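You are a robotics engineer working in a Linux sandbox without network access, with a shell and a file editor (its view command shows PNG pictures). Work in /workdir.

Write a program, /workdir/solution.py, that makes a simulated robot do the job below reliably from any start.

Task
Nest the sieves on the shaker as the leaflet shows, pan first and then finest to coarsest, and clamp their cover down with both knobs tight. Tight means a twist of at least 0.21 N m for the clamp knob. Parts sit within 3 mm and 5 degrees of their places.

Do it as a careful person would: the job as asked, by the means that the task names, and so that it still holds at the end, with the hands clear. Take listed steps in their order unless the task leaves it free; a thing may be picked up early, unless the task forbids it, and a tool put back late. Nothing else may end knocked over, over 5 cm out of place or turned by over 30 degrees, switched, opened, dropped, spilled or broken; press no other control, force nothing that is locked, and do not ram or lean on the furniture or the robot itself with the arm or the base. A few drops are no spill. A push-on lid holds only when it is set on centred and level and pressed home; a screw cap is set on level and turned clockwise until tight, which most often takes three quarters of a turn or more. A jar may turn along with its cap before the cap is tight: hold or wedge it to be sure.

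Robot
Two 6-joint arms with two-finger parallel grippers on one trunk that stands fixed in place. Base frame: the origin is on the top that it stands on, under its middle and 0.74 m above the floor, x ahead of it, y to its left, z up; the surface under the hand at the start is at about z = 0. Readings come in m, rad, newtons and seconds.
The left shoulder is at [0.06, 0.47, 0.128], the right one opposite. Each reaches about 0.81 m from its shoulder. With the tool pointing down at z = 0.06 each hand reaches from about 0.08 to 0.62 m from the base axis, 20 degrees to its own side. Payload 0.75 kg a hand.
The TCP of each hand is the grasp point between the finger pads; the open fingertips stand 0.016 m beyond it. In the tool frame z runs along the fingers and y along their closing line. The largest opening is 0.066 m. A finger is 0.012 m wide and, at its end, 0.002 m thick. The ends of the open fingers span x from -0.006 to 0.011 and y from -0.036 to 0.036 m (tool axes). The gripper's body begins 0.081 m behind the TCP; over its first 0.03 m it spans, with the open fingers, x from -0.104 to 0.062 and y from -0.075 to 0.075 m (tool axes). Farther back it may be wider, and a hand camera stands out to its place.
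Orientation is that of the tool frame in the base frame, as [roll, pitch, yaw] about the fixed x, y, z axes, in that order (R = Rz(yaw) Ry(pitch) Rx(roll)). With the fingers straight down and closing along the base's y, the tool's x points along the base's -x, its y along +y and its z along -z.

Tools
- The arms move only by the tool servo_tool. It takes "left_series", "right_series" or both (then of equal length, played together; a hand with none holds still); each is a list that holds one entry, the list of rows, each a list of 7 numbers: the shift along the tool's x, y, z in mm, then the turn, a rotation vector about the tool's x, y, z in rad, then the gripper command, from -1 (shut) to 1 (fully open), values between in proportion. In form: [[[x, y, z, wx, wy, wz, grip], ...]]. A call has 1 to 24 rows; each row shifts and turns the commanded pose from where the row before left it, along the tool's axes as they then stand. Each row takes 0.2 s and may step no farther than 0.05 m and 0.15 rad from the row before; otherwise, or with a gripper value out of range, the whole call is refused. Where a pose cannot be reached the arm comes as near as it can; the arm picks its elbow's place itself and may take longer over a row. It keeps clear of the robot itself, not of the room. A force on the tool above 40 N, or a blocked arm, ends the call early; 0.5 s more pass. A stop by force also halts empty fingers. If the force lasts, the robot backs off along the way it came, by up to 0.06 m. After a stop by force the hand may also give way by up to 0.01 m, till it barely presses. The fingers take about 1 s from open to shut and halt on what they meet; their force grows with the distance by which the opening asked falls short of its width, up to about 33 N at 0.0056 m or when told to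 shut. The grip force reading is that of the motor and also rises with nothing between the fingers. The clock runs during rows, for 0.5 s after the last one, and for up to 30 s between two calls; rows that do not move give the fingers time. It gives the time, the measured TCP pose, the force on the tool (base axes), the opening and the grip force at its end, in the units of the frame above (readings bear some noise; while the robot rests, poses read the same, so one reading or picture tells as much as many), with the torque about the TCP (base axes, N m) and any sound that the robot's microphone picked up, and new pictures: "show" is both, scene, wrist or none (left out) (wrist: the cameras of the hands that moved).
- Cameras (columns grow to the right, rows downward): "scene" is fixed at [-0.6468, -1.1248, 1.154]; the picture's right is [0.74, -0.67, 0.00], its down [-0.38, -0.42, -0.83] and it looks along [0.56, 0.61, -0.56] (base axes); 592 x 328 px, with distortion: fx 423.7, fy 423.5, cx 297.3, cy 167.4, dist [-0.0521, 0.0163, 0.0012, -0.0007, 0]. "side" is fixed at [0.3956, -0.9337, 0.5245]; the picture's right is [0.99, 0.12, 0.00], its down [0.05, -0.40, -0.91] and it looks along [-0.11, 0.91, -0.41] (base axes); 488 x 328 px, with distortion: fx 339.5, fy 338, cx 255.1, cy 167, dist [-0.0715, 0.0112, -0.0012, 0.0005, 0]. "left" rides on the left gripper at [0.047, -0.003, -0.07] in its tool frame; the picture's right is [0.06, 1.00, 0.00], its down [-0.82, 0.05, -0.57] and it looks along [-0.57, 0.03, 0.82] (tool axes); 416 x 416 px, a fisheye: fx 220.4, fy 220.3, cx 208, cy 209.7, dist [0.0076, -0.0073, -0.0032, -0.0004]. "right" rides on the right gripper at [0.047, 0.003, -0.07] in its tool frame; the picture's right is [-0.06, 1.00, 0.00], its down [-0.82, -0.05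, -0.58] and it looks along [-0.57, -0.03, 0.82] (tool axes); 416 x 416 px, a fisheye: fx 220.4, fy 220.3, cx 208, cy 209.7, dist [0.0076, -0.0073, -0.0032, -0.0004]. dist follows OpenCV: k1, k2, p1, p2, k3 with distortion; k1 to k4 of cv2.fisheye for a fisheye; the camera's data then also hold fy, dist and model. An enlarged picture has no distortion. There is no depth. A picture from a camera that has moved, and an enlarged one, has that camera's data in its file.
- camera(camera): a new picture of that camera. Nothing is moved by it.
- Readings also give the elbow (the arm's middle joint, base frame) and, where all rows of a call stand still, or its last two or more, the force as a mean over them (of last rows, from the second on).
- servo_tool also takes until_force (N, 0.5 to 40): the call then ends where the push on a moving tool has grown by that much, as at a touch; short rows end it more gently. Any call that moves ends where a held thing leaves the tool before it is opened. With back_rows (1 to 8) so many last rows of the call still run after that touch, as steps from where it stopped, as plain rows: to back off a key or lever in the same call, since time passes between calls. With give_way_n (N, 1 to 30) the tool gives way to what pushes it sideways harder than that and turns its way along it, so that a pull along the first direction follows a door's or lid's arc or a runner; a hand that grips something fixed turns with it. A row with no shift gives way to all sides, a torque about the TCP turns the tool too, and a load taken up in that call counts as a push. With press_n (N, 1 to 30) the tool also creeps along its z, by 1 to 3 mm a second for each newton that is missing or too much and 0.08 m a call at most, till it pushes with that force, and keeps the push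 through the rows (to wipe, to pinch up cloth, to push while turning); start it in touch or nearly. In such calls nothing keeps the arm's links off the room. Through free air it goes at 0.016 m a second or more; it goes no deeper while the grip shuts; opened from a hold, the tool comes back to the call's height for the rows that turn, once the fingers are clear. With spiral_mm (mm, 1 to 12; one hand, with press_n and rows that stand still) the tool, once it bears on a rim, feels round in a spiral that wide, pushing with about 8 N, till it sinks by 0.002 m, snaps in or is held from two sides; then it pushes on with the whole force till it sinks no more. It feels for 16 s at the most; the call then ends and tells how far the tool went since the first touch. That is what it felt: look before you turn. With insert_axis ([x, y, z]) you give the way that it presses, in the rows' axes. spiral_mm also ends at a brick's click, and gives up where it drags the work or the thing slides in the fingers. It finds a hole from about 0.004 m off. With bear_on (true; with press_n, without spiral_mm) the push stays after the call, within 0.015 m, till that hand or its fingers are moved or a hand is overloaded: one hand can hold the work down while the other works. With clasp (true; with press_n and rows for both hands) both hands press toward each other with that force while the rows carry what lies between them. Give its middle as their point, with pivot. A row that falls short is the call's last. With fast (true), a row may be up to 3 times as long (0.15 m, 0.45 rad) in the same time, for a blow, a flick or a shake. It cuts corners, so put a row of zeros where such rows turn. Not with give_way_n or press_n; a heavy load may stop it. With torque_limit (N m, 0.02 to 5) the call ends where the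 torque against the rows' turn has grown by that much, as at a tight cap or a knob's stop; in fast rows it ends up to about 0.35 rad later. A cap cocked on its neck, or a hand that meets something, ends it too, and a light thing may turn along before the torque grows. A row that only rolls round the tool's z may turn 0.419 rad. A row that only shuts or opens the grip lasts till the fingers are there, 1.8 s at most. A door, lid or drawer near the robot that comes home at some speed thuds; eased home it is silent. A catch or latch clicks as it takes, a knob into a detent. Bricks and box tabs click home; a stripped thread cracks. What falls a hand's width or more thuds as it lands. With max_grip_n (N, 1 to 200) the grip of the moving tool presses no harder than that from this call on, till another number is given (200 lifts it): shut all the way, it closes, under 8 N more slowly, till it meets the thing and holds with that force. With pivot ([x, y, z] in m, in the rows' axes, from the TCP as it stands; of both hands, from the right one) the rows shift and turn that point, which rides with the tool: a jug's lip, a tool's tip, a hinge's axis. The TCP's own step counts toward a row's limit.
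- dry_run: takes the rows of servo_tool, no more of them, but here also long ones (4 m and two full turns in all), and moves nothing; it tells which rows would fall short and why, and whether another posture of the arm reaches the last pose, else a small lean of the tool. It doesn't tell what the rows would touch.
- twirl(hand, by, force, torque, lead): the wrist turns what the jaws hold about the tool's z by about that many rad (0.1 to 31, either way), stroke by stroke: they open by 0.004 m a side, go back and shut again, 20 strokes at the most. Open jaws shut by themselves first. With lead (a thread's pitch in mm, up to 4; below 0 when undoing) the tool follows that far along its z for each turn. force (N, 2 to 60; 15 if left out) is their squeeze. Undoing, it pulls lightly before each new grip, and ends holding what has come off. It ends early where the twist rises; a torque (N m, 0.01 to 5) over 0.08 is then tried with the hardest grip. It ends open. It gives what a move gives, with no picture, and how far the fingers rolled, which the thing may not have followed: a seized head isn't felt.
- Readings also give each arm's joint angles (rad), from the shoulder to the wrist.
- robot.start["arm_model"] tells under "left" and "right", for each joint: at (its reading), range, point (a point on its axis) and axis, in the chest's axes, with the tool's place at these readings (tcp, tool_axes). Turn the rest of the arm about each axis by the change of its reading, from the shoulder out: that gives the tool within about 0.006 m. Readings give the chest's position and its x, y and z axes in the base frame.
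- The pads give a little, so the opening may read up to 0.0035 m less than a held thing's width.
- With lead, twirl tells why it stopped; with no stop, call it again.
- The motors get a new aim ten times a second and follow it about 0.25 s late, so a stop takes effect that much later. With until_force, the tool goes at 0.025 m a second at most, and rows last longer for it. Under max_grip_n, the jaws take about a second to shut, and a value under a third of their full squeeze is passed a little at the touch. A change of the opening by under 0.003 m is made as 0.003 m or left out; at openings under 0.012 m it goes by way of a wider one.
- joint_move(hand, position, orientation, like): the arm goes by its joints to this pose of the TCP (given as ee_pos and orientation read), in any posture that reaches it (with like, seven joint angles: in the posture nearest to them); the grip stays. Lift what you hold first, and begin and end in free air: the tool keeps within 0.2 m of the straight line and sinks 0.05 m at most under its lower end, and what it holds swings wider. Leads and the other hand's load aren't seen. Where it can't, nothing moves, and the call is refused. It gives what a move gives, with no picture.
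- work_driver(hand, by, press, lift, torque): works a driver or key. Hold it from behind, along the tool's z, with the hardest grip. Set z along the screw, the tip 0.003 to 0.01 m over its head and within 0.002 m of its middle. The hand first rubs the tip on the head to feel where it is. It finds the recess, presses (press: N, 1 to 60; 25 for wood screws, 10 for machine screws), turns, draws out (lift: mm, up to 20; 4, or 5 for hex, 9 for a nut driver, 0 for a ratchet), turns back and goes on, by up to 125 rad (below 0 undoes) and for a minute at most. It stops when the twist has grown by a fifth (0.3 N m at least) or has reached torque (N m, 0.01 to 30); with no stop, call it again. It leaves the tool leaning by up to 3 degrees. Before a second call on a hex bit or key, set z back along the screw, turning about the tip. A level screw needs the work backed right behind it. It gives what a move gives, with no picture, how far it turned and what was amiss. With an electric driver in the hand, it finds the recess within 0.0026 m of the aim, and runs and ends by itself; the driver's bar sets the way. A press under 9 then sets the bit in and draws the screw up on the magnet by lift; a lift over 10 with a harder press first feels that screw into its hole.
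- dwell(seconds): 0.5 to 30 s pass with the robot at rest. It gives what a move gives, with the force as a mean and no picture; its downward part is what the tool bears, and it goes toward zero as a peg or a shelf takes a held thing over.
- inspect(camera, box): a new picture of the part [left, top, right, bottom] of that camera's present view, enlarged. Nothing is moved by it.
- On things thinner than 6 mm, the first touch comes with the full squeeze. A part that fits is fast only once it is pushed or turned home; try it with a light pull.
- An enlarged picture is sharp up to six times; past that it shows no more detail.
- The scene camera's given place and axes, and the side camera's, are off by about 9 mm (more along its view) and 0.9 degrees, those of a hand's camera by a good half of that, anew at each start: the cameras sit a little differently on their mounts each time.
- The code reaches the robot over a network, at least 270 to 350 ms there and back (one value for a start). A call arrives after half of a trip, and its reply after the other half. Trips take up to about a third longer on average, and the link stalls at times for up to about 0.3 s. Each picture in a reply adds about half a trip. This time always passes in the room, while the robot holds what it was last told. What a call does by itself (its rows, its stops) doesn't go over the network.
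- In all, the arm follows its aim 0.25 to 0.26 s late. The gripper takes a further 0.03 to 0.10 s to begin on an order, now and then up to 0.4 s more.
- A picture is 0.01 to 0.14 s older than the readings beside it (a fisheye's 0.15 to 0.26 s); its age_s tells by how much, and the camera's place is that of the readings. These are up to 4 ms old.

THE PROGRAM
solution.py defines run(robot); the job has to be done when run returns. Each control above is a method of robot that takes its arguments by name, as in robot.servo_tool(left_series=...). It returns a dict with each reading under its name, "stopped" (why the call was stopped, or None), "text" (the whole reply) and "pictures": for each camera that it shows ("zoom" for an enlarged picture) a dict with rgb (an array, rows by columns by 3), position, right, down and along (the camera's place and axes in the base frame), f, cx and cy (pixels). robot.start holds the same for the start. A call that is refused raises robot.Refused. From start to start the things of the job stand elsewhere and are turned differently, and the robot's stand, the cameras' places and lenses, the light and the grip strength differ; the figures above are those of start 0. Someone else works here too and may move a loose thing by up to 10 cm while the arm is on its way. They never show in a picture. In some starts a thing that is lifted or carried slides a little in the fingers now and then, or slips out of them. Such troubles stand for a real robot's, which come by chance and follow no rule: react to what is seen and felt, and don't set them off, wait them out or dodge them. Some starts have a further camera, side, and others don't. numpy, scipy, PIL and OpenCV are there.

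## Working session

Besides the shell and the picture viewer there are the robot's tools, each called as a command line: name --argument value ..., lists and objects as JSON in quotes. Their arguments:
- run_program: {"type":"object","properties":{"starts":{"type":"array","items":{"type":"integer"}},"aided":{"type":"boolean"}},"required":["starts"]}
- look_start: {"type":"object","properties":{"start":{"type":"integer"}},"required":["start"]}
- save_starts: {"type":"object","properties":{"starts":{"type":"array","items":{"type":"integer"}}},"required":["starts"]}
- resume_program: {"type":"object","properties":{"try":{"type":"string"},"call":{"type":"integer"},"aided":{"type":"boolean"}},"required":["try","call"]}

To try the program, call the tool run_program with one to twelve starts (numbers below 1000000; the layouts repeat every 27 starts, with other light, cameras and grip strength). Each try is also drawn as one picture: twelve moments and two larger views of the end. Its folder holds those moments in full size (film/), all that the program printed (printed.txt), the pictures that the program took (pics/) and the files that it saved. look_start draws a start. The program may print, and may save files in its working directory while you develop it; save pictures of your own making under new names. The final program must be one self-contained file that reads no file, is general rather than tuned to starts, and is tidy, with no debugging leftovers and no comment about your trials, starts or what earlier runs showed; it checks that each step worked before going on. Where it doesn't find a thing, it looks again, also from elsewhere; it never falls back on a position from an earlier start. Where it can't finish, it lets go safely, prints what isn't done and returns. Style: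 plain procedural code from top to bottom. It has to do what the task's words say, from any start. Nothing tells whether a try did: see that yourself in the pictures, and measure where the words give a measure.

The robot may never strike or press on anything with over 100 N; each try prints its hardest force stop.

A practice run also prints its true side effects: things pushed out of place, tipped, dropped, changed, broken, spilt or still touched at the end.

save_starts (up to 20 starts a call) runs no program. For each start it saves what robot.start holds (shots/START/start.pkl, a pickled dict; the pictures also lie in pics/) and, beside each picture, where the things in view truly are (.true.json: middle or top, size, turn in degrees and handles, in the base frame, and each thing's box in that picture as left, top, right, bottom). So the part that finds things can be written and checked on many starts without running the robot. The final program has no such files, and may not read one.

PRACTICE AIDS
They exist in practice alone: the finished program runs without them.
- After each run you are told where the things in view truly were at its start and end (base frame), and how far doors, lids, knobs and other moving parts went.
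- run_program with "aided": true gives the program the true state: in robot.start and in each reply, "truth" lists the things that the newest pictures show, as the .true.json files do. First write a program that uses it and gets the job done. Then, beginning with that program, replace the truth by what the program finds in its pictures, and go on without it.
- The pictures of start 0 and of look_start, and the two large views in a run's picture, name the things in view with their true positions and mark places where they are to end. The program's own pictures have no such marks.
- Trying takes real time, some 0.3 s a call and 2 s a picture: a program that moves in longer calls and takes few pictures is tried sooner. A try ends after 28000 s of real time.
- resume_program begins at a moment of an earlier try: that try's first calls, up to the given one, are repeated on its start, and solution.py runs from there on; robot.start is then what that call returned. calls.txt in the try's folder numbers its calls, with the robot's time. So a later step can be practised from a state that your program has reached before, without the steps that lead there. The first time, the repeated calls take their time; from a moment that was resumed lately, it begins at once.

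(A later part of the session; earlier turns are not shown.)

```bash
cd /workdir && cat src/h_job.py dev/rec.py dev/full.py
```

```text
# ---------------------------------------------------------------- the nest

NEST = ("pan",) + SIEVES + ("cover",)
# The height of each part's bottom above the table when it is in place.
LEVEL = dict(zip(NEST, 0.0655 + 0.022 * np.arange(7) + [0, 0, 0, 0, 0, 0, 0.004]), bar=0.2105)


def look_back(cell, hand, name):
    """Measure a thing that the hand has just let go of."""
    set_opening(cell, hand, OPEN)
    view = snapshot(cell, hand)
    seen = refit([view], cell.errors, cell.things[name], UNSURE)
    if seen["match"] < SEEN:
        views = []
        for q in viewpoints(cell, hand, cell.things[name]["p"], 2, 0.22, 0.6, [name]):
            travel(cell, hand, q)
            views.append(snapshot(cell, hand))
        seen = refit(views + [view], cell.errors, cell.things[name], 2.5 * UNSURE, 60)
    log("   placed", name, ((seen["p"] - cell.things["shaker"]["p"]) * 1e3).round(1), "lean %.1f" % np.degrees(lean(seen)), round(seen["match"], 2), seen["count"])
    keep(cell, [view], [seen])
    if seen["match"] < SEEN:
        forget(cell, name)
        raise Trouble(f"the {name} is not where it was set")
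    cell.things[name] = seen
    return seen


def seat_in_nest(cell, hand, goal):
    """Lower a part into the one below, aimed by what the same picture shows of both, and centre it on the shaker."""
    name = cell.arm[hand].load["name"]
    below = cell.things[(("shaker",) + NEST)[NEST.index(name)]]
    middle, R = carry(cell, hand, goal, 0.028)
    for attempt in range(5):
        view = hidden_by(measure_load(cell, hand), cell.errors, load_pose(cell, hand))
        seen = refit([view], cell.errors, below, np.diag([0.002, 0.002, 0.0015, 1e-4, 1e-4, 1e-4]), 6)
        shift = (seen["p"] - below["p"]) * (seen["match"] > 0.35)
        mouth = np.append((below["p"] + shift)[:2], middle[2] + shift[2])
        inward = (middle + shift / 2 - mouth) * [1, 1, 0]
        inward /= max(1, np.linalg.norm(inward) / 0.0015)
        stray = cell.random.normal(size=3) * [0.0006, 0.0006, 0] * min(attempt, 2)
        log("   below", (shift * 1e3).round(1), round(seen["match"], 2), seen["count"], "mouth", ((mouth - middle) * 1e3).round(1), "inward", (inward * 1e3).round(1))
        lower_to(cell, hand, mouth + inward / 3 + stray + 0.0125 * UP, R, 0.005, 0.0009)
        log("   above", ((load_pose(cell, hand)["p"] - mouth) * 1e3).round(1))
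        lower_to(cell, hand, mouth + inward + 0.002 * UP, R, 0.003)
        measure_load(cell, hand)
        log("   down", ((load_pose(cell, hand)["p"] - mouth) * 1e3).round(1), "lean %.1f" % np.degrees(lean(load_pose(cell, hand))), cell.arm[hand].force)
        if load_pose(cell, hand)["p"][2] < mouth[2] + 0.0075:
            lower_to(cell, hand, mouth + inward + 0.0015 * UP, R, 0.003, 0.0008, height=0.0013)
        log("   centred", ((load_pose(cell, hand)["p"] - mouth) * 1e3).round(1))
        if load_pose(cell, hand)["p"][2] < mouth[2] + (0.003 if name == "cover" else 0.004):
            release(cell, hand)
            seen = look_back(cell, hand, name)
            if lean(seen) < 0.045 and seen["p"][2] < mouth[2] + 0.0035 and np.linalg.norm((seen["p"] - middle)[:2]) < 0.0028:
                seen.update(p=np.append(seen["p"][:2], middle[2]), R=goal[1])
                return True
            return False
        rise(cell, hand, 0.022)
    raise Trouble(f"the {name} does not go into the nest")


# ---------------------------------------------------------------- the clamp

def feel_down(cell, hand):
    """Press the load down and feel round in a spiral till it drops over the rod."""
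    arm = cell.arm[hand]
    down = forward(hand, arm.aim)[1].T @ -UP
    send(cell, hand, [arm.aim] * 5, press_n=8, spiral_mm=5, insert_axis=down.tolist())
    arm.lost = True
    log("   spiral", [(k, v) for k, v in cell.robot.last.items() if "touch" in k], cell.robot.last["stopped"])


def bar_ends(cell, hand):
    bar = load_pose(cell, hand)
    return bar["p"][2] + np.array([1, -1]) * ROD_APART * bar["R"][2, 0]


def seat_bar(cell, hand, goal):
    """Thread the bar over both rods and down onto the cover."""
    p, R = carry(cell, hand, goal, ROD_TOP + 0.01 - goal[0][2])
    top = np.append(p[:2], ROD_TOP)
    for twist in (0, 0.008, -0.008, 0.016, -0.016):
        measure_load(cell, hand)
        lower_to(cell, hand, top + 0.004 * UP, rz(twist) @ R, 0.003, 0.001, lean=0.015)
        log("   above", ((load_pose(cell, hand)["p"] - top) * 1e3).round(1), bar_ends(cell, hand))
        feel_down(cell, hand)
        measure_load(cell, hand)
        log("   down", ((load_pose(cell, hand)["p"] - p) * 1e3).round(1), bar_ends(cell, hand))
        if bar_ends(cell, hand).max() < ROD_TOP - 0.008:
            if bar_ends(cell, hand).mean() > p[2] + 0.004:
                lower_to(cell, hand, np.append(load_pose(cell, hand)["p"][:2], p[2]), rz(twist) @ R, 0.003)
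            release(cell, hand)
            seen = look_back(cell, hand, "bar")
            if lean(seen) > 0.06 or seen["p"][2] > p[2] + 0.004:
                return False
            seen.update(p=p, R=R)
            return True
        lower_to(cell, hand, np.append(load_pose(cell, hand)["p"][:2], ROD_TOP + 0.01), R, 0.003)
    raise Trouble("the bar does not go over the rods")


THREAD_START, PITCH = 0.2295, 0.00125


def seat_knob(cell, hand, goal):
    """Slide a knob over its rod, down to where the thread begins."""
    name = cell.arm[hand].load["name"]
    p, R = carry(cell, hand, goal, ROD_TOP + 0.012 - THREAD_START)
    for _ in range(3):
        view = hidden_by(measure_load(cell, hand), cell.errors, load_pose(cell, hand))
        shift = bar_shift(cell, view, p)
        top = np.append((p + shift)[:2], ROD_TOP + shift[2])
        lower_to(cell, hand, top + 0.004 * UP, R, 0.003, 0.0009, lean=0.02)
        log("   above", ((load_pose(cell, hand)["p"] - top) * 1e3).round(1))
        lower_to(cell, hand, top - 0.012 * UP, R, 0.003)
        log("   down", ((load_pose(cell, hand)["p"] - top) * 1e3).round(1))
        if load_pose(cell, hand)["p"][2] > top[2] - 0.006:
            lower_to(cell, hand, top + 0.003 * UP, R, 0.003)
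            feel_down(cell, hand)
        measure_load(cell, hand)
        knob = load_pose(cell, hand)
        log("   on", ((knob["p"] - top) * 1e3).round(1), "lean %.1f" % np.degrees(lean(knob)))
        if knob["p"][2] < top[2] - 0.007 and np.linalg.norm((knob["p"] - top)[:2]) < 0.006:
            release(cell, hand)
            knob = look_back(cell, hand, name)
            if knob["p"][2] > top[2] - 0.005 or np.linalg.norm((knob["p"] - top)[:2]) > 0.005:
                return False
            knob.update(p=np.append(p[:2], THREAD_START), R=goal[1])
            return True
        rise(cell, hand, top[2] + 0.012 - knob["p"][2])
    raise Trouble("the knob does not go over its rod")


def bar_shift(cell, view, point):
    """By how much a view shows a point that is fixed to the bar off its known place."""
    bar = cell.things["bar"]
    seen = refit([view], cell.errors, bar, np.diag([0.002, 0.002, 0.002, 0.01, 0.01, 0.005]), 6)
    shift = seen["p"] + seen["R"] @ bar["R"].T @ (point - bar["p"]) - point
    log("   bar", (shift * 1e3).round(1), round(seen["match"], 2), seen["count"])
    keep(cell, [view], [seen])
    return shift * (seen["match"] > 0.35)


def wrench(cell, name):
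    """How to turn a knob on its rod: the hand, its tilt, and the headings at which a stroke begins and ends."""
    yaws, best = np.radians(np.arange(0, 360, 5)), (0,)
    for hand in HANDS:
        for tilt in TILTS[TILTS > 0.3]:
            R = leaning(yaws, tilt + 0 * yaws)
            point = np.append(cell.things[name]["p"][:2], LEVEL["bar"] + 0.012) + GRIPS["knob"][0][0]
            merits = ease(cell, hand, name, point - R @ PAD, R, 0.012) * (1 - 0.8 * abs(tilt - 0.55))
            for steps in (9, 18, 27):
                worst = np.min([np.roll(merits, k) for k in range(steps + 1)], 0)
                merit = worst.max() * steps ** 0.8
                if merit > best[0]:
                    best = merit, hand, tilt, yaws[worst.argmax()], yaws[worst.argmax()] - yaws[steps]
    if best[0] <= 0:
        raise Trouble("the knob is out of reach")
    log("wrench", name, best[:2], np.degrees(best[2:]), "call", cell.robot.n)
    return SimpleNamespace(name=name, **dict(zip(("hand", "tilt", "start", "end"), best[1:])))


def arc(cell, way, a, b, sink=0.0):
    """The true joint angles that swing the hand round its knob from one heading to another."""
    R = leaning(np.linspace(a, b, 30), np.full(30, way.tilt))
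    point = cell.things[way.name]["p"] + GRIPS["knob"][0][0] - np.linspace(0, sink, 30)[:, None] * UP
    return inverse(way.hand, point - R @ PAD, R)


def measure_gap(cell, way):
    """Measure where the knob between the open fingers is. Gives its height above the bar."""
    view, knob = snapshot(cell, way.hand), cell.things[way.name]
    views = [unmasked(view), unmasked(close_up(cell, view, knob["p"] + 0.012 * UP, 0.026))]
    seen = refit(views, cell.errors, knob, np.diag([0.002, 0.002, 0.003, 0.004, 0.004, 1e-4]))
    keep(cell, views[1:], [seen])
    if seen["match"] < SEEN:
        raise Trouble("the knob is not seen on its rod")
    knob["p"] = seen["p"]
    top = np.append(seen["p"][:2], cell.things["bar"]["p"][2] + 0.012)
    gap = (seen["p"] - top - bar_shift(cell, hidden_by(view, cell.errors, seen), top))[2]
    log("   gap %.2f" % (gap * 1e3), ((seen["p"] - cell.things["shaker"]["p"]) * 1e3).round(1), round(seen["match"], 2))
    return gap


def reach_knob(cell, way):
    """Put the open fingers round a knob, ready for a stroke."""
    hand, arm = way.hand, cell.arm[way.hand]
    p, R = forward(hand, arc(cell, way, way.start, way.start)[0])
    arm.opening = OPEN
    travel(cell, hand, inverse(hand, p + 0.022 * UP, R))
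    line(cell, hand, p, R, 0.006)


def swing_back(cell, way, yaw):
    """Open the fingers and swing them back to the start of a stroke."""
    cell.arm[way.hand].opening = GRIPS["knob"][1]
    follow(cell, way.hand, [arc(cell, way, yaw, way.start)], 0.036)


def twist(cell, way):
    """The torque about the knob's axis against tightening, as the hand reads it."""
    arm = cell.arm[way.hand]
    return (arm.torque + np.cross(tool(cell, way.hand)[0] - cell.things[way.name]["p"], arm.force))[2]


def present_yaw(cell, way):
    return way.start + wrap(heading(tool(cell, way.hand)[1][:, 2]) - way.start + 1) - 1


def run_down(cell, way, leave):
    """Spin a knob down till this gap is left under it, or it bears on the bar."""
    hand, arm, stroke = way.hand, cell.arm[way.hand], way.start - way.end
    drop, gap = PITCH * stroke / (2 * np.pi), measure_gap(cell, way)
    for _ in range(14):
        count = min(int((gap - leave) / drop + 0.5), int(0.003 / drop))
        if count <= 0:
            return
        swing_back(cell, way, way.start)
        for _ in range(count):
            arm.opening = 0
            free = follow(cell, hand, [arc(cell, way, way.start, way.end, 0.002)], 0.036, torque_limit=0.3)
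            log("      stroke", free, "%.2f" % twist(cell, way), arm.width, truth_of(cell))
            if not free:
                set_opening(cell, hand, GRIPS["knob"][1])
            swing_back(cell, way, present_yaw(cell, way))
            if not free:
                break
            cell.things[way.name]["p"] = cell.things[way.name]["p"] - drop * UP
        gap = measure_gap(cell, way)
        if not free and gap < 0.001:
            return
    raise Trouble("the knob does not run down its thread")


TIGHT = 0.34


def tighten(cell, way):
    """Turn a knob in small steps till the twist shows it tight. Gives how far it went."""
    hand, arm, went, step = way.hand, cell.arm[way.hand], 0.0, np.radians(7.5)
    follow(cell, hand, [arc(cell, way, way.start, way.start - 3 * step)], 0.036)
    swing_back(cell, way, way.start - 3 * step)
    for _ in range(10):
        idle, arm.opening, seen = -twist(cell, way), 0, []
        for yaw in np.arange(way.start, way.end + step / 2, -step):
            follow(cell, hand, [arc(cell, way, yaw, yaw - step)], 0.02)
            went += step
            seen.append((round(float(twist(cell, way) - idle), 2), arm.width))
            if twist(cell, way) - idle > TIGHT:
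                log("   tight", "idle %.2f" % idle, seen, truth_of(cell))
                set_opening(cell, hand, GRIPS["knob"][1])
                return went
        log("   loose", "idle %.2f" % idle, seen, truth_of(cell))
        swing_back(cell, way, way.end)
    raise Trouble("the knob does not get tight")


def run_knob(cell, name, leave):
    way = wrench(cell, name)
    reach_knob(cell, way)
    run_down(cell, way, leave)
    rise(cell, way.hand, 0.025)
    return True


def tighten_knobs(cell):
    """Tighten the knobs in turn, till one that was tight before still is."""
    ways = [wrench(cell, name) for name in KNOBS[::-1]]
    for count, way in enumerate(ways * 4):
        reach_knob(cell, way)
        if measure_gap(cell, way) > 0.0025:
            run_down(cell, way, 0)
        went = tighten(cell, way)
        rise(cell, way.hand, 0.025)
        if count >= 2 and went < 0.5:
            return True
    return False


# ---------------------------------------------------------------- the job

def find_things(cell):
    cell.things.clear()
    cell.missing.clear()
    study_shaker(cell, survey(cell))
    find_missing(cell)
    if cell.things[KNOBS[0]]["p"][1] > cell.things[KNOBS[1]]["p"][1]:
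        cell.things.update({a: dict(cell.things[b], name=a) for a, b in (KNOBS, KNOBS[::-1])})
    return True


def place_of(cell, name):
    """The pose at which a part is to be let go."""
    shaker = cell.things["shaker"]
    if name in KNOBS:
        return shaker["p"] + shaker["R"] @ [0, (2 * KNOBS.index(name) - 1) * ROD_APART, THREAD_START], shaker["R"]
    return shaker["p"] + LEVEL[name] * UP, shaker["R"] @ rz(np.pi / 2)


def fetch_knobs(cell):
    """Move a knob into the open now if the nest and the bar would stand between it and the hands."""
    find_missing(cell)
    later = SimpleNamespace(**dict(vars(cell), things={"shaker": cell.things["shaker"]}))
    for name in ("red", "bar"):
        later.things[name] = dict(zip(("p", "R"), place_of(cell, name)))
    for name in KNOBS:
        there = pose(cell.things[name])
        if access(later, name, there).max() < min(0.003, 0.7 * access(cell, name, there).max()):
            move_aside(cell, name, cell.things["shaker"]["p"])
    return True


def put(cell, name, seat):
    return bring(cell, name, place_of(cell, name), seat)


# The first knob stops short of the bar, since one knob alone would tip it.
STEPS = ([("find the parts", find_things, ()), ("get the knobs within reach", fetch_knobs, ())]
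         + [(f"nest the {name}", put, (name, seat_in_nest)) for name in NEST]
         + [("lay the bar", put, ("bar", seat_bar))] + [(f"put on {name}", put, (name, seat_knob)) for name in KNOBS]
         + [(f"run down {name}", run_knob, (name, gap)) for name, gap in zip(KNOBS, (0.0008, 0))]
         + [("tighten the knobs", tighten_knobs, ())])


def insist(cell, tries, step, *arguments):
    """Try a step till it tells that it is done; after trouble, get clear first. Gives what is still amiss, if any."""
    amiss, troubled = "it did not come right", False
    for _ in range(tries):
        try:
            if troubled:
                recover(cell)
                troubled = False
            if step(cell, *arguments):
                return None
        except (Trouble, cell.robot.Refused) as trouble:
            log("TROUBLE", trouble, "call", cell.robot.n)
            amiss, troubled = str(trouble), True
    return amiss


def stand_clear(cell):
    if any(arm.load or arm.opening < OPEN for arm in cell.arm.values()):
        recover(cell)
    for hand in HANDS:
        park(cell, hand)
    return True


def new_cell(robot):
    """All that is known about the robot and the things round it."""
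    cell = SimpleNamespace(robot=robot, things={}, missing={}, tint={}, random=np.random.default_rng(0),
                           caution=0.0, errors={hand: np.zeros(12) for hand in HANDS},
                           mount={hand: camera_mount(robot.start, hand) for hand in HANDS},
                           arm={hand: SimpleNamespace(opening=OPEN, sent=OPEN, load=None, lost=True, parked=True)
                                for hand in HANDS})
    note(cell, robot.start)
    return cell


def work(cell, first=0):
    for k, (title, step, arguments) in list(enumerate(STEPS))[first:]:
        amiss = insist(cell, 8, step, *arguments)
        if amiss:
            print(f"Not done: {', '.join(entry[0] for entry in STEPS[k:])} ({amiss}).")
            break
        save(cell, k)
    else:
        print("The nest is clamped and both knobs are tight.")
    amiss = insist(cell, 5, stand_clear)
    if amiss:
        print(f"Not done: take the hands clear ({amiss}).")

# ---- dev only
import pickle, os, sys, time
np.set_printoptions(precision=4, suppress=True, linewidth=200)
LOG=open("log.txt","a") if os.path.exists(".link") else sys.stdout
def log(*a): print(*a,file=LOG,flush=True)
def _pack(r):
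    r=dict(r);r.pop("text",None);r["pictures"]={k:dict(v,rgb=cv2.imencode(".png",v["rgb"])[1]) for k,v in (r.get("pictures") or {}).items()};return r
def _unpack(r):
    r=dict(r);r["pictures"]={k:dict(v,rgb=cv2.imdecode(v["rgb"],1)) for k,v in r["pictures"].items()};return r
class Rec:
    def __init__(s,robot):
        s.robot=robot;s.start=robot.start;s.Refused=robot.Refused;s.f=open("calls.pkl","wb");s.n=0;s.put("start",{},robot.start)
    def put(s,n,k,r): pickle.dump((n,k,r if isinstance(r,str) else _pack(r)),s.f);s.f.flush();s.last=r
    def __getattr__(s,n):
        def call(**k):
            s.n+=1
            try: r=getattr(s.robot,n)(**k)
            except s.Refused as e: s.put(n,k,str(e));log("REFUSED",n,e);raise
            s.put(n,k,r)
            for l in (r.get('text') or '').split('\n'):
                if any(w in l for w in ('sound','thud','crack','click','heard')): log('SOUND call',s.n,l[:200])
            if r.get("stopped"): log("call",s.n,"stopped:",r["stopped"])
            return r
        return call
def calls(d):
    f=open(d+"/calls.pkl","rb");o=[]
    while True:
        try: o.append(pickle.load(f))
        except EOFError: return o
class End(BaseException): pass
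class Replay:
    class Refused(Exception): pass
    def __init__(s,d): s.c=calls(d);s.start=_unpack(s.c[0][2]);s.n=0;s.last=s.start
    def __getattr__(s,n):
        def call(**k):
            s.n+=1
            if s.n>=len(s.c) or s.c[s.n][0]!=n: raise End(s.n,n)
            if isinstance(s.c[s.n][2],str): raise s.Refused(s.c[s.n][2])
            s.last=_unpack(s.c[s.n][2]);return s.last
        return call
def save(cell,tag):
    d=dict(vars(cell));r=d.pop('robot');d['views']=[{k:v for k,v in w.items() if k not in('F','open')} for w in d.get('views',[])]
    pickle.dump(d,open(f'cell_{tag}.pkl','wb'));log('SAVED',tag,'call',r.n+getattr(cell,'n0',0),'clock',r.last.get('clock'))
def restore(path,robot,dev=False):
    cell=SimpleNamespace(**pickle.load(open(path,'rb')));cell.robot=robot
    if dev:
        for v in cell.views: develop(v,cell.tint[v['hand']])
    return cell
def drawn(view,errors,things,k=2,w=1.5):
    im=cv2.resize(view['rgb'],None,fx=k,fy=k,interpolation=cv2.INTER_CUBIC).copy();place,axes=eye(view,errors[view['hand']])
    for t in things:
        if not shows(view,place,axes,t): continue
        ww=window_for(view,w);P,_,off,clear,ins=measure(view,place,axes,t,ww)
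        for u,o,c,i in zip(lens(view,(P-place)@axes),off,clear,ins):
            if i: cv2.circle(im,tuple(np.int32(np.clip(((u+0.5)*k-0.5)*16,-1e6,1e6))),20,(0,255,255) if c>0.3 and abs(o)<ww else (255,0,255),-1,cv2.LINE_AA,4)
    return im
KEPT=[0]
def keep(cell,views,things):
    for v in views:
        KEPT[0]+=1;cv2.imwrite(f'k{KEPT[0]:03d}_{things[0]["name"].replace(" ","")}.jpg',drawn(v,cell.errors,things)[...,::-1])
        pickle.dump(({k:x for k,x in v.items() if k not in('F','open')},things,dict(cell.errors),cell.tint),open(f'k{KEPT[0]:03d}.pkl','wb'))
    t=[(x['name'][-5:],x['centre'],x.get('tilt')) for x in cell.robot.last.get('truth') or [] if x['centre'][2]>0.02 and 'leaf' not in x['name']]
    log('      k',KEPT[0],'call',cell.robot.n,t[-1:] if t else '',DEBUG.pop('settle',''))
DEBUG={}
def truth_of(cell):
    return [(x['name'][-4:],round(x['centre'][2]*1e3),x['yaw'],x.get('tilt')) for x in cell.robot.last.get('truth') or [] if ('knob' in x['name'] or 'bar' in x['name']) and x['centre'][2]>0.1]
def run(robot):
    work(new_cell(Rec(robot)))
```

```bash
cd /workdir && cat dev/kin.py dev/t48.py dev/sh.py dev/ks.py l.sh dev/keys.py; ls runs | tail -30; diff src_v3/h_job.py src/h_job.py
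```

```text
# kinematic dry simulation of the whole job: python kin.py first last [seed]
exec(open('/workdir/dev/env.py').read())
import json
os.chdir('/tmp')
class Fake:
    class Refused(Exception): pass
    def __init__(s): s.n=0;s.q={h:mirrored(h,PARKED) for h in HANDS};s.w={h:OPEN for h in HANDS};s.last={'stopped':None};s.worst=[1,''];s.rows=0
    def reply(s):
        r={'stopped':None}
        for h in HANDS:
            p,R=forward(h,s.q[h]);r.update({h+'_joint angles':0,h+'_ee_pos':p,h+'_orientation':Rotation.from_matrix(R).as_euler('xyz'),h+'_gripper_width':max(s.w[h],0.003),h+'_force':[0,0,0],h+'_wrist_torque':[0,0,0]})
        return r
    def dwell(s,**k): return s.reply()
    def joint_move(s,hand,position,orientation): s.q[hand]=inverse(hand,np.array(position),Rotation.from_euler('xyz',orientation).as_matrix());return s.reply()
    def servo_tool(s,**k):
        s.n+=1
        for h in HANDS:
            if h+'_series' in k:
                p,R=forward(h,s.q[h])
                for row in k[h+'_series'][0]:
                    s.rows+=1;assert np.linalg.norm(row[:3])<=50 and np.linalg.norm(row[3:6])<=0.15
                    p=p+R@np.array(row[:3])/1e3;R=R@rot(row[3:6]);s.w[h]=(row[6]+1)*OPEN/2
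                    if mirrored(h,inverse(h,p,R))[0]>1.34: print('WAIST')
                s.q[h]=inverse(h,p,R)
        return s.reply()
friction=lambda q:(np.zeros(6),np.zeros(6))
snapshot=lambda *a:None
keep=save=lambda *a:None
hidden_by=lambda *a:None
refit=lambda v,e,g,*a:dict(g,match=0.8,count=99)
measure_load=lambda *a:None
def feel_down(cell,hand):
    p,R=tool(cell,hand);line(cell,hand,p-0.034*UP,R)
def measure_gap(cell,way): return cell.things[way.name]['p'][2]-0.2225
def tighten(cell,way): return 0
OUT=[]
def log(*a):
    if not str(a[0]).startswith('  '): OUT.append(' '.join(map(str,a)))
LAY=pickle.load(open('/workdir/dev/layouts.pkl','rb'))
for s in range(int(sys.argv[1]),int(sys.argv[2])):
    seed=int(sys.argv[3]) if len(sys.argv)>3 else 0;rnd=np.random.default_rng(seed*100+s)
    things,leaf=LAY[s];things={k:dict(v) for k,v in things.items()}
    r=Fake();cell=SimpleNamespace(robot=r,things=things,missing={},leaflet=leaf,random=np.random.default_rng(seed),errors={h:rnd.normal(size=12)*0.02 for h in HANDS},arm={h:SimpleNamespace(opening=OPEN,sent=OPEN,load=None,lost=False,parked=True,aim=r.q[h],side=np.zeros(6)) for h in HANDS})
    note(cell,r.reply());OUT.clear();moved=[]
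    if seed:
        for name in rnd.permutation(LOOSE)[:4]:
            for _ in range(50):
                t=things[name];p=t['p']+rz(rnd.uniform(0,7))[:,0]*rnd.uniform(0.04,0.1);c=dict(t,p=p);sp=load_spheres(name);pts=sp[:,:3]@c['R'].T+p
                if (distance(obstacles(cell,[name])[1:],pts)-sp[:,3]).min()>0.015 and p[0]<0.63: things[str(name)]=c;moved.append(str(name));break
    if things[KNOBS[0]]["p"][1]>things[KNOBS[1]]["p"][1]: things.update({a:dict(things[b],name=a) for a,b in(KNOBS,KNOBS[::-1])})
    t=time.process_time();pos={k:v['p'][:2].round(2) for k,v in things.items()};work(cell,1)
    low=[l for l in OUT if 'TROUBLE' in l or 'in the way' in l or ('merit' in l and (float(l.split('merit ')[1][:6])<0.007))]
    print(s,'cpu %.0f'%(time.process_time()-t),'rows',r.rows,'stops',[l.split(' merit')[0] for l in OUT if 'stop [' in l],'tilts',[int(float(l.split('tilt ')[1].split()[0])) for l in OUT if 'tilt ' in l],*['\n     '+l[:100] for l in low[:5]],pos if any('TROUBLE' in l for l in low) else '',flush=True)
exec(open('/workdir/dev/env.py').read())
LAY=pickle.load(open('/workdir/dev/layouts.pkl','rb'));print(type(LAY),len(LAY))
if len(LAY)<27:
    LAY=dict(enumerate(LAY)) if isinstance(LAY,list) else LAY
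    for s in (24,26):
        c=restore(f'runs/029_start{s}/cell_0.pkl',None);LAY[s]=c.things,c.leaflet
    pickle.dump(LAY,open('/workdir/dev/layouts.pkl','wb'))
for s in sorted(LAY):
    things,leaf=LAY[s]
    cell=SimpleNamespace(things={k:dict(v) for k,v in things.items()},leaflet=leaf,caution=0,errors={h:np.zeros(12) for h in HANDS},arm={h:SimpleNamespace(q=mirrored(h,PARKED)) for h in HANDS})
    later=SimpleNamespace(**dict(vars(cell),things={'shaker':things['shaker']}))
    for name in('red','bar'): later.things[name]=dict(zip(('p','R'),place_of(cell,name)))
    o=[];t=time.process_time()
    for name in LOOSE:
        a=access(cell,name,pose(things[name]));st=holds(name)[2]
        L=later if name!='bar' else SimpleNamespace(**dict(vars(cell),things={k:later.things[k] for k in('shaker','red')}))
        b=access(L,name,pose(things[name]))
        if min(a[:,st].max(),b[:,st].max())<0.008:
            k,w,u=np.unravel_index(a.argmax(),a.shape);R=holds(name)[0][1][w]
            o.append('%s %s now %.1f (any %.1f %s tilt %d roll %d) later %.1f (%.1f)'%(name,(things[name]['p']-things['shaker']['p'])[:2].round(3),a[:,st].max()*1e3,a.max()*1e3,HANDS[k],np.degrees(np.arcsin(R[0,2])),np.degrees(np.arcsin(R[2,1])),b[:,st].max()*1e3,b.max()*1e3))
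    print(s,things['shaker']['p'][:2].round(2),'cpu %.1f'%(time.process_time()-t),*['\n     '+x for x in o])
# show calls: dir first last
exec(open('/workdir/dev/env.py').read())
C=calls(sys.argv[1]);a=int(sys.argv[2]);b=int(sys.argv[3]) if len(sys.argv)>3 else len(C)
for i in range(a if a>=0 else len(C)+a,b):
    n,k,r=C[i]
    if isinstance(r,str): print(i,n,'REFUSED',r);continue
    h=k.get('hand') or ('left' if 'left_series' in k else 'right')
    rows=k.get(h+'_series',[[]])[0]
    std=('ee_pos','orientation','force','wrist_torque','gripper_width','grasp_force','joint angles','elbow','mean force')
    ex={a:v for a,v in r.items() if not any(a==x+'_'+y for x in HANDS for y in std) and a not in('pictures','truth','clock','chest position','chest axes') and v is not None}
    print(i,n,h,len(rows),{a:v for a,v in k.items() if 'series' not in a and a not in('position','orientation','hand')},r.get('clock'),*[r.get(h+'_'+y) for y in('ee_pos','force','wrist_torque','gripper_width','grasp_force')],ex)
# contact sheet of kept pictures: dir cols size ids...  (r prefix = raw)
import sys,glob,cv2,pickle
sys.path.insert(0,'/workdir/dev');from sheet import sheet
d=sys.argv[1];ims=[]
for a in sys.argv[4:]:
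    if a[0]=='r': ims.append(pickle.load(open(f'{d}/k{int(a[1:]):03d}.pkl','rb'))[0]['rgb'])
    else: ims.append(cv2.imread(glob.glob(f'{d}/k{int(a):03d}_*.*g')[0])[...,::-1])
sheet(ims,'/workdir/v/a.png',int(sys.argv[2]),int(sys.argv[3]),sys.argv[4:])
#!/bin/bash
cd /workdir; n=$(ls -d runs/[0-9]* | tail -1 | cut -c6-8); for d in $(ls -dv runs/${n}_*); do echo "== $d"; grep -v "${2:-^\$}" $d/log.txt | tail -${1:-60} | cut -c1-330; tail -3 $d/printed.txt; done
exec(open('/workdir/dev/env.py').read())
import glob,re,collections
for d in sorted(glob.glob(sys.argv[1])):
    if not os.path.exists(d+'/calls.pkl'): continue
    C=calls(d);o=[]
    for i,(n,k,r) in enumerate(C):
        if isinstance(r,str): o.append((i,'REFUSED',r[:80]));continue
        for a in r:
            if any(w in a for w in('leant','out of reach','would meet','slid','slip','left the tool','sound','heard')): o.append((i,a[:70],str(r[a])[:110]))
    print(d,len(C));[print('   ',x) for x in o[:8]]
015_start0
016_start0
017_start0
018_start0
019_start0
020_start0
021_start0
022_start0
023_start0
024_start0
025_start0
026_start0
027_start0
027_start1
027_start2
027_start3
028_start0
029_start12
029_start13
029_start15
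029_start17
029_start19
029_start2
029_start24
029_start26
029_start3
029_start4
029_start8
029_start9
030_start24
351c351
<                            errors={hand: np.zeros(12) for hand in HANDS},
---
>                            caution=0.0, errors={hand: np.zeros(12) for hand in HANDS},
```

```bash
cd /workdir && for s in 1 17 9; do echo == $s; ls runs/029_start$s | head -3; grep -v "^      k" runs/029_start$s/printed.txt | cut -c1-210 | sed -n '/^bar /,$p' | head -70; done
```

```text
== 1
== 17
calls.pkl
calls.txt
cell_0.pkl
== 9
calls.pkl
calls.txt
cell_0.pklls: cannot access 'runs/029_start1': No such file or directory
grep: runs/029_start1/printed.txt: No such file or directory
```

```bash
cd /workdir && for s in 17 9 3; do echo == $s; grep -v "^      k" runs/029_start$s/log.txt | grep -v stroke | cut -c1-230 | sed -n '/^bar /,$p' | head -60; done; cat dev/env.py
```

```text
== 17
bar left merit 0.0203 tilt 15.0 stop None call 331
   hover bar [-0.2  0.6  0.6] 0.93 144
   load [-0.1 -0.   0.3] turn [-0.3  0.3 -0.2] 0.88 135 width 0.0356
   load [ 0.4  0.2 -1.8] turn [ 2.3  1.1 -0.1] 0.8 133 width 0.0356
   above [ 0.9 -0.   2.1] [0.2424 0.2418]
   spiral [('the left tool went since the first touch', [-0.0009, 0.0, -0.0023])] None
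   load [-0.4  0.8 -0. ] turn [ 2.4  2.2 -1.3] 0.67 133 width 0.0361
   down [-0.   1.5 -0. ] [0.2095 0.2114]
   placed bar [  0.5   1.2 210.9] lean 2.2 0.77 142
SAVED 9 call 356 clock None
knob 1 right merit 0.0233 tilt 40.0 stop None call 356
   hover knob 1 [ 0.3 -1.3 -0.3] 0.66 30
   load [ 2.4  1.8 -0.4] turn [ 1.  -0.1  0.8] 0.77 128 width 0.0269
   load [ 0.2 -0.2 -0.1] turn [-0.2 -0.2 -1.7] 0.84 128 width 0.0269
   bar [ 1.9  0.2 -1.1] 0.75 90
   above [ 0.4 -0.   4.8]
   down [-0.4 -0.1  0.7]
   spiral [('the right tool went since the first touch', [0.0, -0.0003, -0.0011])] None
   load [-0.7 -1.   0.4] turn [-1.   1.2 -0. ] 0.85 128 width 0.0269
   on [-1.4 -0.5 -9.8] lean 0.8
TROUBLE the right arm fell short: out of reach call 379
knob 1 left merit 0.0264 tilt 40.0 stop None call 383
   hover knob 1 [ 0.8 -0.7 -0.3] 0.69 30
   load [-1.2  1.6  2.2] turn [ 3.7  2.4 -0.4] 0.8 128 width 0.0274
   load [ 0.5  0.2 -0.1] turn [ 0.   0.1 -3.1] 0.86 126 width 0.0274
   bar [ 3.  -2.1 -2.7] 0.71 109
   above [-0.6  0.2  4.5]
   down [ 2.4 -3.5  4.2]
call 407 stopped: stopped in row 5 (left hand): it sank and bears again, or is held from two sides; the commanded pose is now the measured one
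   spiral [('the left tool went since the first touch', [-0.0023, 0.0048, -0.0114])] stopped in row 5 (left hand): it sank and bears again, or is held from two sides; the commanded pose is now the measured one
   load [-0.9 -0.   0.2] turn [0.  0.6 0. ] 0.83 126 width 0.0269
   on [-2.9  2.6 -6.9] lean 0.4
   load [ 0.3 -0.3  0.5] turn [-0.8 -0.7  0.6] 0.79 126 width 0.0269
   bar [ 3.  -1.8 -2.7] 0.73 107
   above [-0.1 -0.2  5.1]
   down [ 2.2 -1.8  5.2]
call 424 stopped: stopped in row 5 (left hand): it sank and bears again, or is held from two sides; the commanded pose is now the measured one
   spiral [('the left tool went since the first touch', [-0.0022, 0.0039, -0.0116])] stopped in row 5 (left hand): it sank and bears again, or is held from two sides; the commanded pose is now the measured one
   load [-0.2  0.  -0.2] turn [0.1 0.5 0. ] 0.83 126 width 0.0269
   on [-2.9  2.4 -6.6] lean 0.3
   load [ 0.7 -0.2  0.1] turn [-0.7 -0.5 -0. ] 0.81 126 width 0.0269
   bar [ 3.4 -1.9 -3. ] 0.73 108
   above [-0.5  0.4  5.1]
   down [ 1.1 -1.7  5.3]
call 440 stopped: stopped in row 5 (left hand): it sank and bears again, or is held from two sides; the commanded pose is now the measured one
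   spiral [('the left tool went since the first touch', [-0.0031, 0.0031, -0.0117])] stopped in row 5 (left hand): it sank and bears again, or is held from two sides; the commanded pose is now the measured one
   load [-0.1  0.1 -0.3] turn [-0.2  0.1 -0. ] 0.83 126 width 0.0269
   on [-3.2  2.5 -6.6] lean 0.2
TROUBLE the knob does not go over its rod call 445
call 448 stopped: stopped in row 9 (left hand): the arm was blocked; the commanded pose is now the measured one
TROUBLE the left arm fell short: stopped in row 9 (left hand): the arm was blocked; the commanded pose is now the measured one call 448
call 452 stopped: stopped in row 6 (left hand): the force on the tool passed its limit at 40 N (the readings are from after the stop); the commanded pose is now the measured one
TROUBLE the left arm fell short: stopped in row 6 (left hand): the force on the tool passed its limit at 40 N (the readings are from after the stop); the commanded pose is now the measured one call 452
call 456 stopped: stopped in row 9 (left hand): the force on the tool passed its limit at 45 N (the readings are from after the stop); the commanded pose is now the measured one
TROUBLE the left arm fell short: stopped in row 9 (left hand): the force on the tool passed its limit at 45 N (the readings are from after the stop); the commanded pose is now the measured one call 456
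call 460 stopped: stopped in row 9 (left hand): the force on the tool passed its limit at 45 N (the readings are from after the stop); the commanded pose is now the measured one
TROUBLE the left arm fell short: stopped in row 9 (left hand): the force on the tool passed its limit at 45 N (the readings are from after the stop); the commanded pose is now the measured one call 460
call 464 stopped: stopped in row 9 (left hand): the arm was blocked (hand on something outside); the commanded pose is now the measured one
TROUBLE the left arm fell short: stopped in row 9 (left hand): the arm was blocked (hand on something outside); the commanded pose is now the measured one call 464
call 468 stopped: stopped in row 9 (left hand): the force on the tool passed its limit at 40 N (the readings are from after the stop); the commanded pose is now the measured one
== 9
bar left merit 0.0193 tilt 30.0 stop None call 296
   hover bar [-0.6  0.8  0.9] 0.91 132
   load [-0.2 -1.3  0.5] turn [ 0.1  1.3 -1. ] 0.82 128 width 0.0355
   load [ 0.3 -0.2 -0. ] turn [-0.1  0.9  0.3] 0.79 126 width 0.0355
   above [-0.5 -0.5  2.1] [0.2427 0.2414]
call 315 stopped: stopped in row 5 (left hand): it sank and bears again, or is held from two sides; the commanded pose is now the measured one
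   spiral [('the left tool went since the first touch', [0.0015, 0.0044, -0.0199])] stopped in row 5 (left hand): it sank and bears again, or is held from two sides; the commanded pose is now the measured one
   load [-0.3 -0.7  2.7] turn [-6.2 -0.  -0.1] 0.77 130 width 0.0355
   down [-0.2  0.5 16. ] [0.2126 0.2403]
   load [-0.3 -0.8  2.3] turn [-4.7  0.7 -0.4] 0.79 133 width 0.0355
   above [ 0.2 -0.6  4.1] [0.2438 0.2444]
call 323 stopped: stopped in row 5 (left hand): it sank and bears again, or is held from two sides; the commanded pose is now the measured one
   spiral [('the left tool went since the first touch', [-0.0026, 0.0036, -0.0305])] stopped in row 5 (left hand): it sank and bears again, or is held from two sides; the commanded pose is now the measured one
   load [0.  0.3 0.7] turn [ 0.4 -1.9 -0.6] 0.72 134 width 0.0355
   down [-0.5  1.5  1.2] [0.2116 0.2118]
   placed bar [ -1.5   1.  210. ] lean 2.3 0.78 139
SAVED 9 call 331 clock None
knob 1 right merit 0.0226 tilt 40.0 stop None call 331
   hover knob 1 [-0.2  0.6 -2.2] 0.75 62
   load [ 1.7 -1.1  1.7] turn [ 1.   0.3 -3.1] 0.8 130 width 0.0268
   load [-0.1  0.3 -0.2] turn [-0.1  0.1  0. ] 0.8 130 width 0.0268
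   bar [-1.1  0.2 -0.8] 0.63 92
   above [0.2 0.6 3. ]
   down [ 0.7 -0.2 -7.1]
   load [-0.5 -0.1 -0.3] turn [-0.2  0.3 -0.5] 0.82 130 width 0.0268
   on [ 0.2 -0.3 -7.6] lean 0.2
   placed knob 1 [  0.9 -78.  227. ] lean 1.4 0.73 62
SAVED 10 call 363 clock None
knob 2 left merit 0.0312 tilt 25.0 stop None call 363
   hover knob 2 [-0.4 -0.3  0.1] 0.62 30
   load [-0.4 -1.8  0.6] turn [-1.2 -0.   0.5] 0.75 126 width 0.0283
   load [ 0.6 -0.5 -0.2] turn [-0.3 -0.7  1.8] 0.75 124 width 0.0283
   bar [-0.3  1.   0.6] 0.76 168
   above [-0.6 -0.5  3.2]
   down [ 0.7 -0.9  0.8]
   spiral [('the left tool went since the first touch', [0.0014, 0.0, -0.0007])] None
   load [-2.8  0.4  1. ] turn [0.1 1.2 0.2] 0.75 124 width 0.027
   on [  1.7  -0.5 -10.3] lean 0.5
   placed knob 2 [  1.6  80.5 229.5] lean 1.1 0.67 59
SAVED 11 call 392 clock None
wrench knob 1 (np.float64(0.1174768576972901), 'left') [ 40. 355. 265.] call 392
   bar [-0.1 -0.2  0.2] 0.65 136
   gap 7.65 [ -0.2 -79.7 230.4] 0.82
   bar [-0.  -0.4  0. ] 0.69 137
   gap 4.92 [ -0.2 -79.7 227.4] 0.81
   bar [ 0.1  0.  -0. ] 0.66 125
   gap 2.21 [ -0.2 -79.4 224.7] 0.76
   bar [ 0.2 -0.3 -0.3] 0.66 125
   gap 0.83 [ -0.2 -79.7 223. ] 0.76
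SAVED 12 call 456 clock 994.8
wrench knob 2 (np.float64(0.22647702651234614), 'left') [  30.   30. -105.] call 456
   bar [ 0.5 -1.5 -0.3] 0.73 126
   gap 7.69 [  1.7  80.6 229.9] 0.8
   bar [ 0.1 -1.1  0.4] 0.73 135
   gap 4.03 [  1.9  80.7 227. ] 0.78
   bar [ 0.5 -1.4 -0.1] 0.74 134
   gap 2.07 [  1.6  80.8 224.4] 0.72
   bar [ 0.3 -1.2 -0.4] 0.74 134
   gap 0.28 [  1.8  81.  222.3] 0.66
   bar [ 0.1 -1.1 -0.9] 0.74 134
== 3
bar left merit 0.0115 tilt -20.0 stop None call 290
   hover bar [-0.   0.9 -0.3] 0.94 169
   load [ 0.4  1.1 -0. ] turn [0.2 0.3 0.5] 0.85 142 width 0.0355
   load [ 0.7  1.1 -0.5] turn [0.4 0.2 0.2] 0.85 142 width 0.0355
   above [ 0.2 -0.   2.5] [0.2422 0.2429]
   spiral [('the left tool went since the first touch', [-0.001, -0.0013, -0.0022])] None
   load [-0.2  1.   0.3] turn [ 1.7  1.8 -2.2] 0.79 140 width 0.036
   down [ 0.4 -0.3 -0.5] [0.2105 0.2096]
   placed bar [ -1.   -0.4 210.7] lean 1.6 0.86 178
SAVED 9 call 318 clock None
knob 1 right merit 0.0224 tilt 40.0 stop None call 318
   hover knob 1 [ 0.8 -0.5 -0.2] 0.7 30
   load [ 0.9  1.7 -0.6] turn [0.5 0.2 0.7] 0.8 129 width 0.027
   load [-0.6 -0.1 -0.1] turn [-0.1  0.1 -0. ] 0.83 128 width 0.027
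   bar [-0.1 -0.3 -0.8] 0.71 109
   above [-0.   0.2  4.6]
   down [ 0.3 -0.  -4.5]
   spiral [('the right tool went since the first touch', [0.0002, 0.0006, -0.0014])] None
   load [-0.5 -0.3  1.4] turn [0.7 0.2 0.6] 0.86 130 width 0.027
   on [  0.9   0.5 -10. ] lean 0.5
TROUBLE the right arm fell short: out of reach call 342
knob 1 left merit 0.0260 tilt 40.0 stop None call 346
   hover knob 1 [-0.3 -0.9 -0.1] 0.78 61
   load [-0.3  0.3  0.7] turn [-0.5  0.1  0. ] 0.87 130 width 0.029
   load [-0.1 -0.2 -0. ] turn [-0.1 -0.  -1.6] 0.86 126 width 0.029
   bar [-0.1 -2.3 -3. ] 0.76 108
   above [-0.1 -1.7  4. ]
   down [-1.4 -0.5  4.3]
call 372 stopped: stopped in row 5 (left hand): it sank and bears again, or is held from two sides; the commanded pose is now the measured one
   spiral [('the left tool went since the first touch', [-0.0008, 0.0037, -0.0118])] stopped in row 5 (left hand): it sank and bears again, or is held from two sides; the commanded pose is now the measured one
   load [0.  0.7 0.2] turn [0.5 0.2 0. ] 0.85 126 width 0.029
   on [ 0.3  2.5 -7.2] lean 0.3
   placed knob 1 [ -0.8 -81.  229.1] lean 1.0 0.78 62
SAVED 10 call 381 clock None
knob 2 right merit 0.0317 tilt 25.0 stop [ 0.3394 -0.1607  0.    ] call 381
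   hover knob 2 [0.7 0.2 0.1] 0.76 31
   load [-0.5  0.9  0.4] turn [0.5 0.8 0. ] 0.8 124 width 0.0288
   load [-1.1  0.8 -0.6] turn [-0.1  0.3  0.6] 0.84 124 width 0.0288
knob 2 left merit 0.0216 tilt 40.0 stop None call 400
   hover knob 2 [ 0.  -1.7 -1.8] 0.75 60
   load [0.4 0.9 1.8] turn [-0.1  0.4 -1.7] 0.77 128 width 0.0278
   load [ 0.1 -0.4 -0.7] turn [ 0.1  0.1 -3. ] 0.83 130 width 0.0278
   bar [-0.5 -0.8 -0.2] 0.7 108
   above [-1.   1.4  3.5]
   down [ 4.4 -5.   0.5]
call 430 stopped: stopped in row 5 (left hand): it sank and bears again, or is held from two sides; the commanded pose is now the measured one
   spiral [('the left tool went since the first touch', [-0.0009, 0.0011, -0.0026])] stopped in row 5 (left hand): it sank and bears again, or is held from two sides; the commanded pose is now the measured one
   load [-0.8  0.8  1.1] turn [ 0.7  0.7 -3. ] 0.86 128 width 0.027
   on [ 0.9  1.1 -9.3] lean 0.3
   placed knob 2 [  2.  79. 229.] lean 0.5 0.77 62
SAVED 11 call 439 clock None
wrench knob 1 (np.float64(0.11438397224611953), 'left') [ 40. 355. 265.] call 439
   bar [ 0.1  0.2 -0.8] 0.67 142
   gap 7.99 [ -1.1 -80.1 229.7] 0.85
   bar [-1.  -0.8  0.3] 0.67 139
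   gap 4.17 [ -1.1 -80.1 226.9] 0.86
   bar [-0.4  0.1 -0.4] 0.7 136
   gap 1.75 [ -1.  -80.1 223.8] 0.82
   bar [-0.2  0.3 -0.3] 0.7 137
   gap 0.84 [ -0.8 -80.  223.1] 0.78
import glob,sys
for f in sorted(glob.glob('/workdir/src/*.py')): exec(compile(open(f).read(),f,'exec'))
exec(open('/workdir/dev/rec.py').read())
sys.path.insert(0,'/workdir/dev');from sheet import sheet
def pics(d):
    o=[]
    for i,(n,k,r) in enumerate(calls(d)):
        if isinstance(r,str) or n=='start': continue
        for c,v in _unpack(r)['pictures'].items(): o.append((i,c,v))
    return o
TRUE=['pan','blue','green','yellow','orange','red','cover','bar','knob1','knob2']
def survey_views(d,n=16):
    C=calls(d);st=_unpack(C[0][2]);M={h:camera_mount(st,h) for h in HANDS}
    V=[make_view(c,M[c],p) for i,c,p in pics(d) if c in HANDS][:n]
    for h in HANDS:
        t=table_tint([v for v in V if v['hand']==h])
        for v in V:
            if v['hand']==h: develop(v,t);v['tint']=t
    return V
def truth(d):
    out={}
    for n,k,r in calls(d):
        if isinstance(r,str): continue
        t=r.get('truth')
        if t and len(t)>=10 and 'pan' in t[0]['name'] and 'knob' in t[9]['name']: out={a:(np.array(b['centre']),b['yaw']) for a,b in zip(TRUE,t)}
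    return out
def aims(d,cell=None):
    cmd={h:forward(h,cell.arm[h].aim) for h in HANDS} if cell else {};o=[]
    for i,(n,k,r) in enumerate(calls(d)):
        if isinstance(r,str): continue
        if n=='joint_move': cmd[k['hand']]=np.array(k['position']),Rotation.from_euler('xyz',k['orientation']).as_matrix()
        for h in HANDS:
            if n=='servo_tool' and h+'_series' in k:
                p,R=cmd[h]
                for row in k[h+'_series'][0]: p=p+R@np.array(row[:3])/1e3;R=R@rot(row[3:6])
                cmd[h]=p,R;o.append((i,h,len(k[h+'_series'][0]),inverse(h,p,R),inverse(h,*read_pose(r,h))))
                if r['stopped']: cmd[h]=read_pose(r,h)
            elif n=='dwell' and o and o[-1][1]==h: o.append((i,h,0,inverse(h,*cmd[h]),inverse(h,*read_pose(r,h))))
    return o
```

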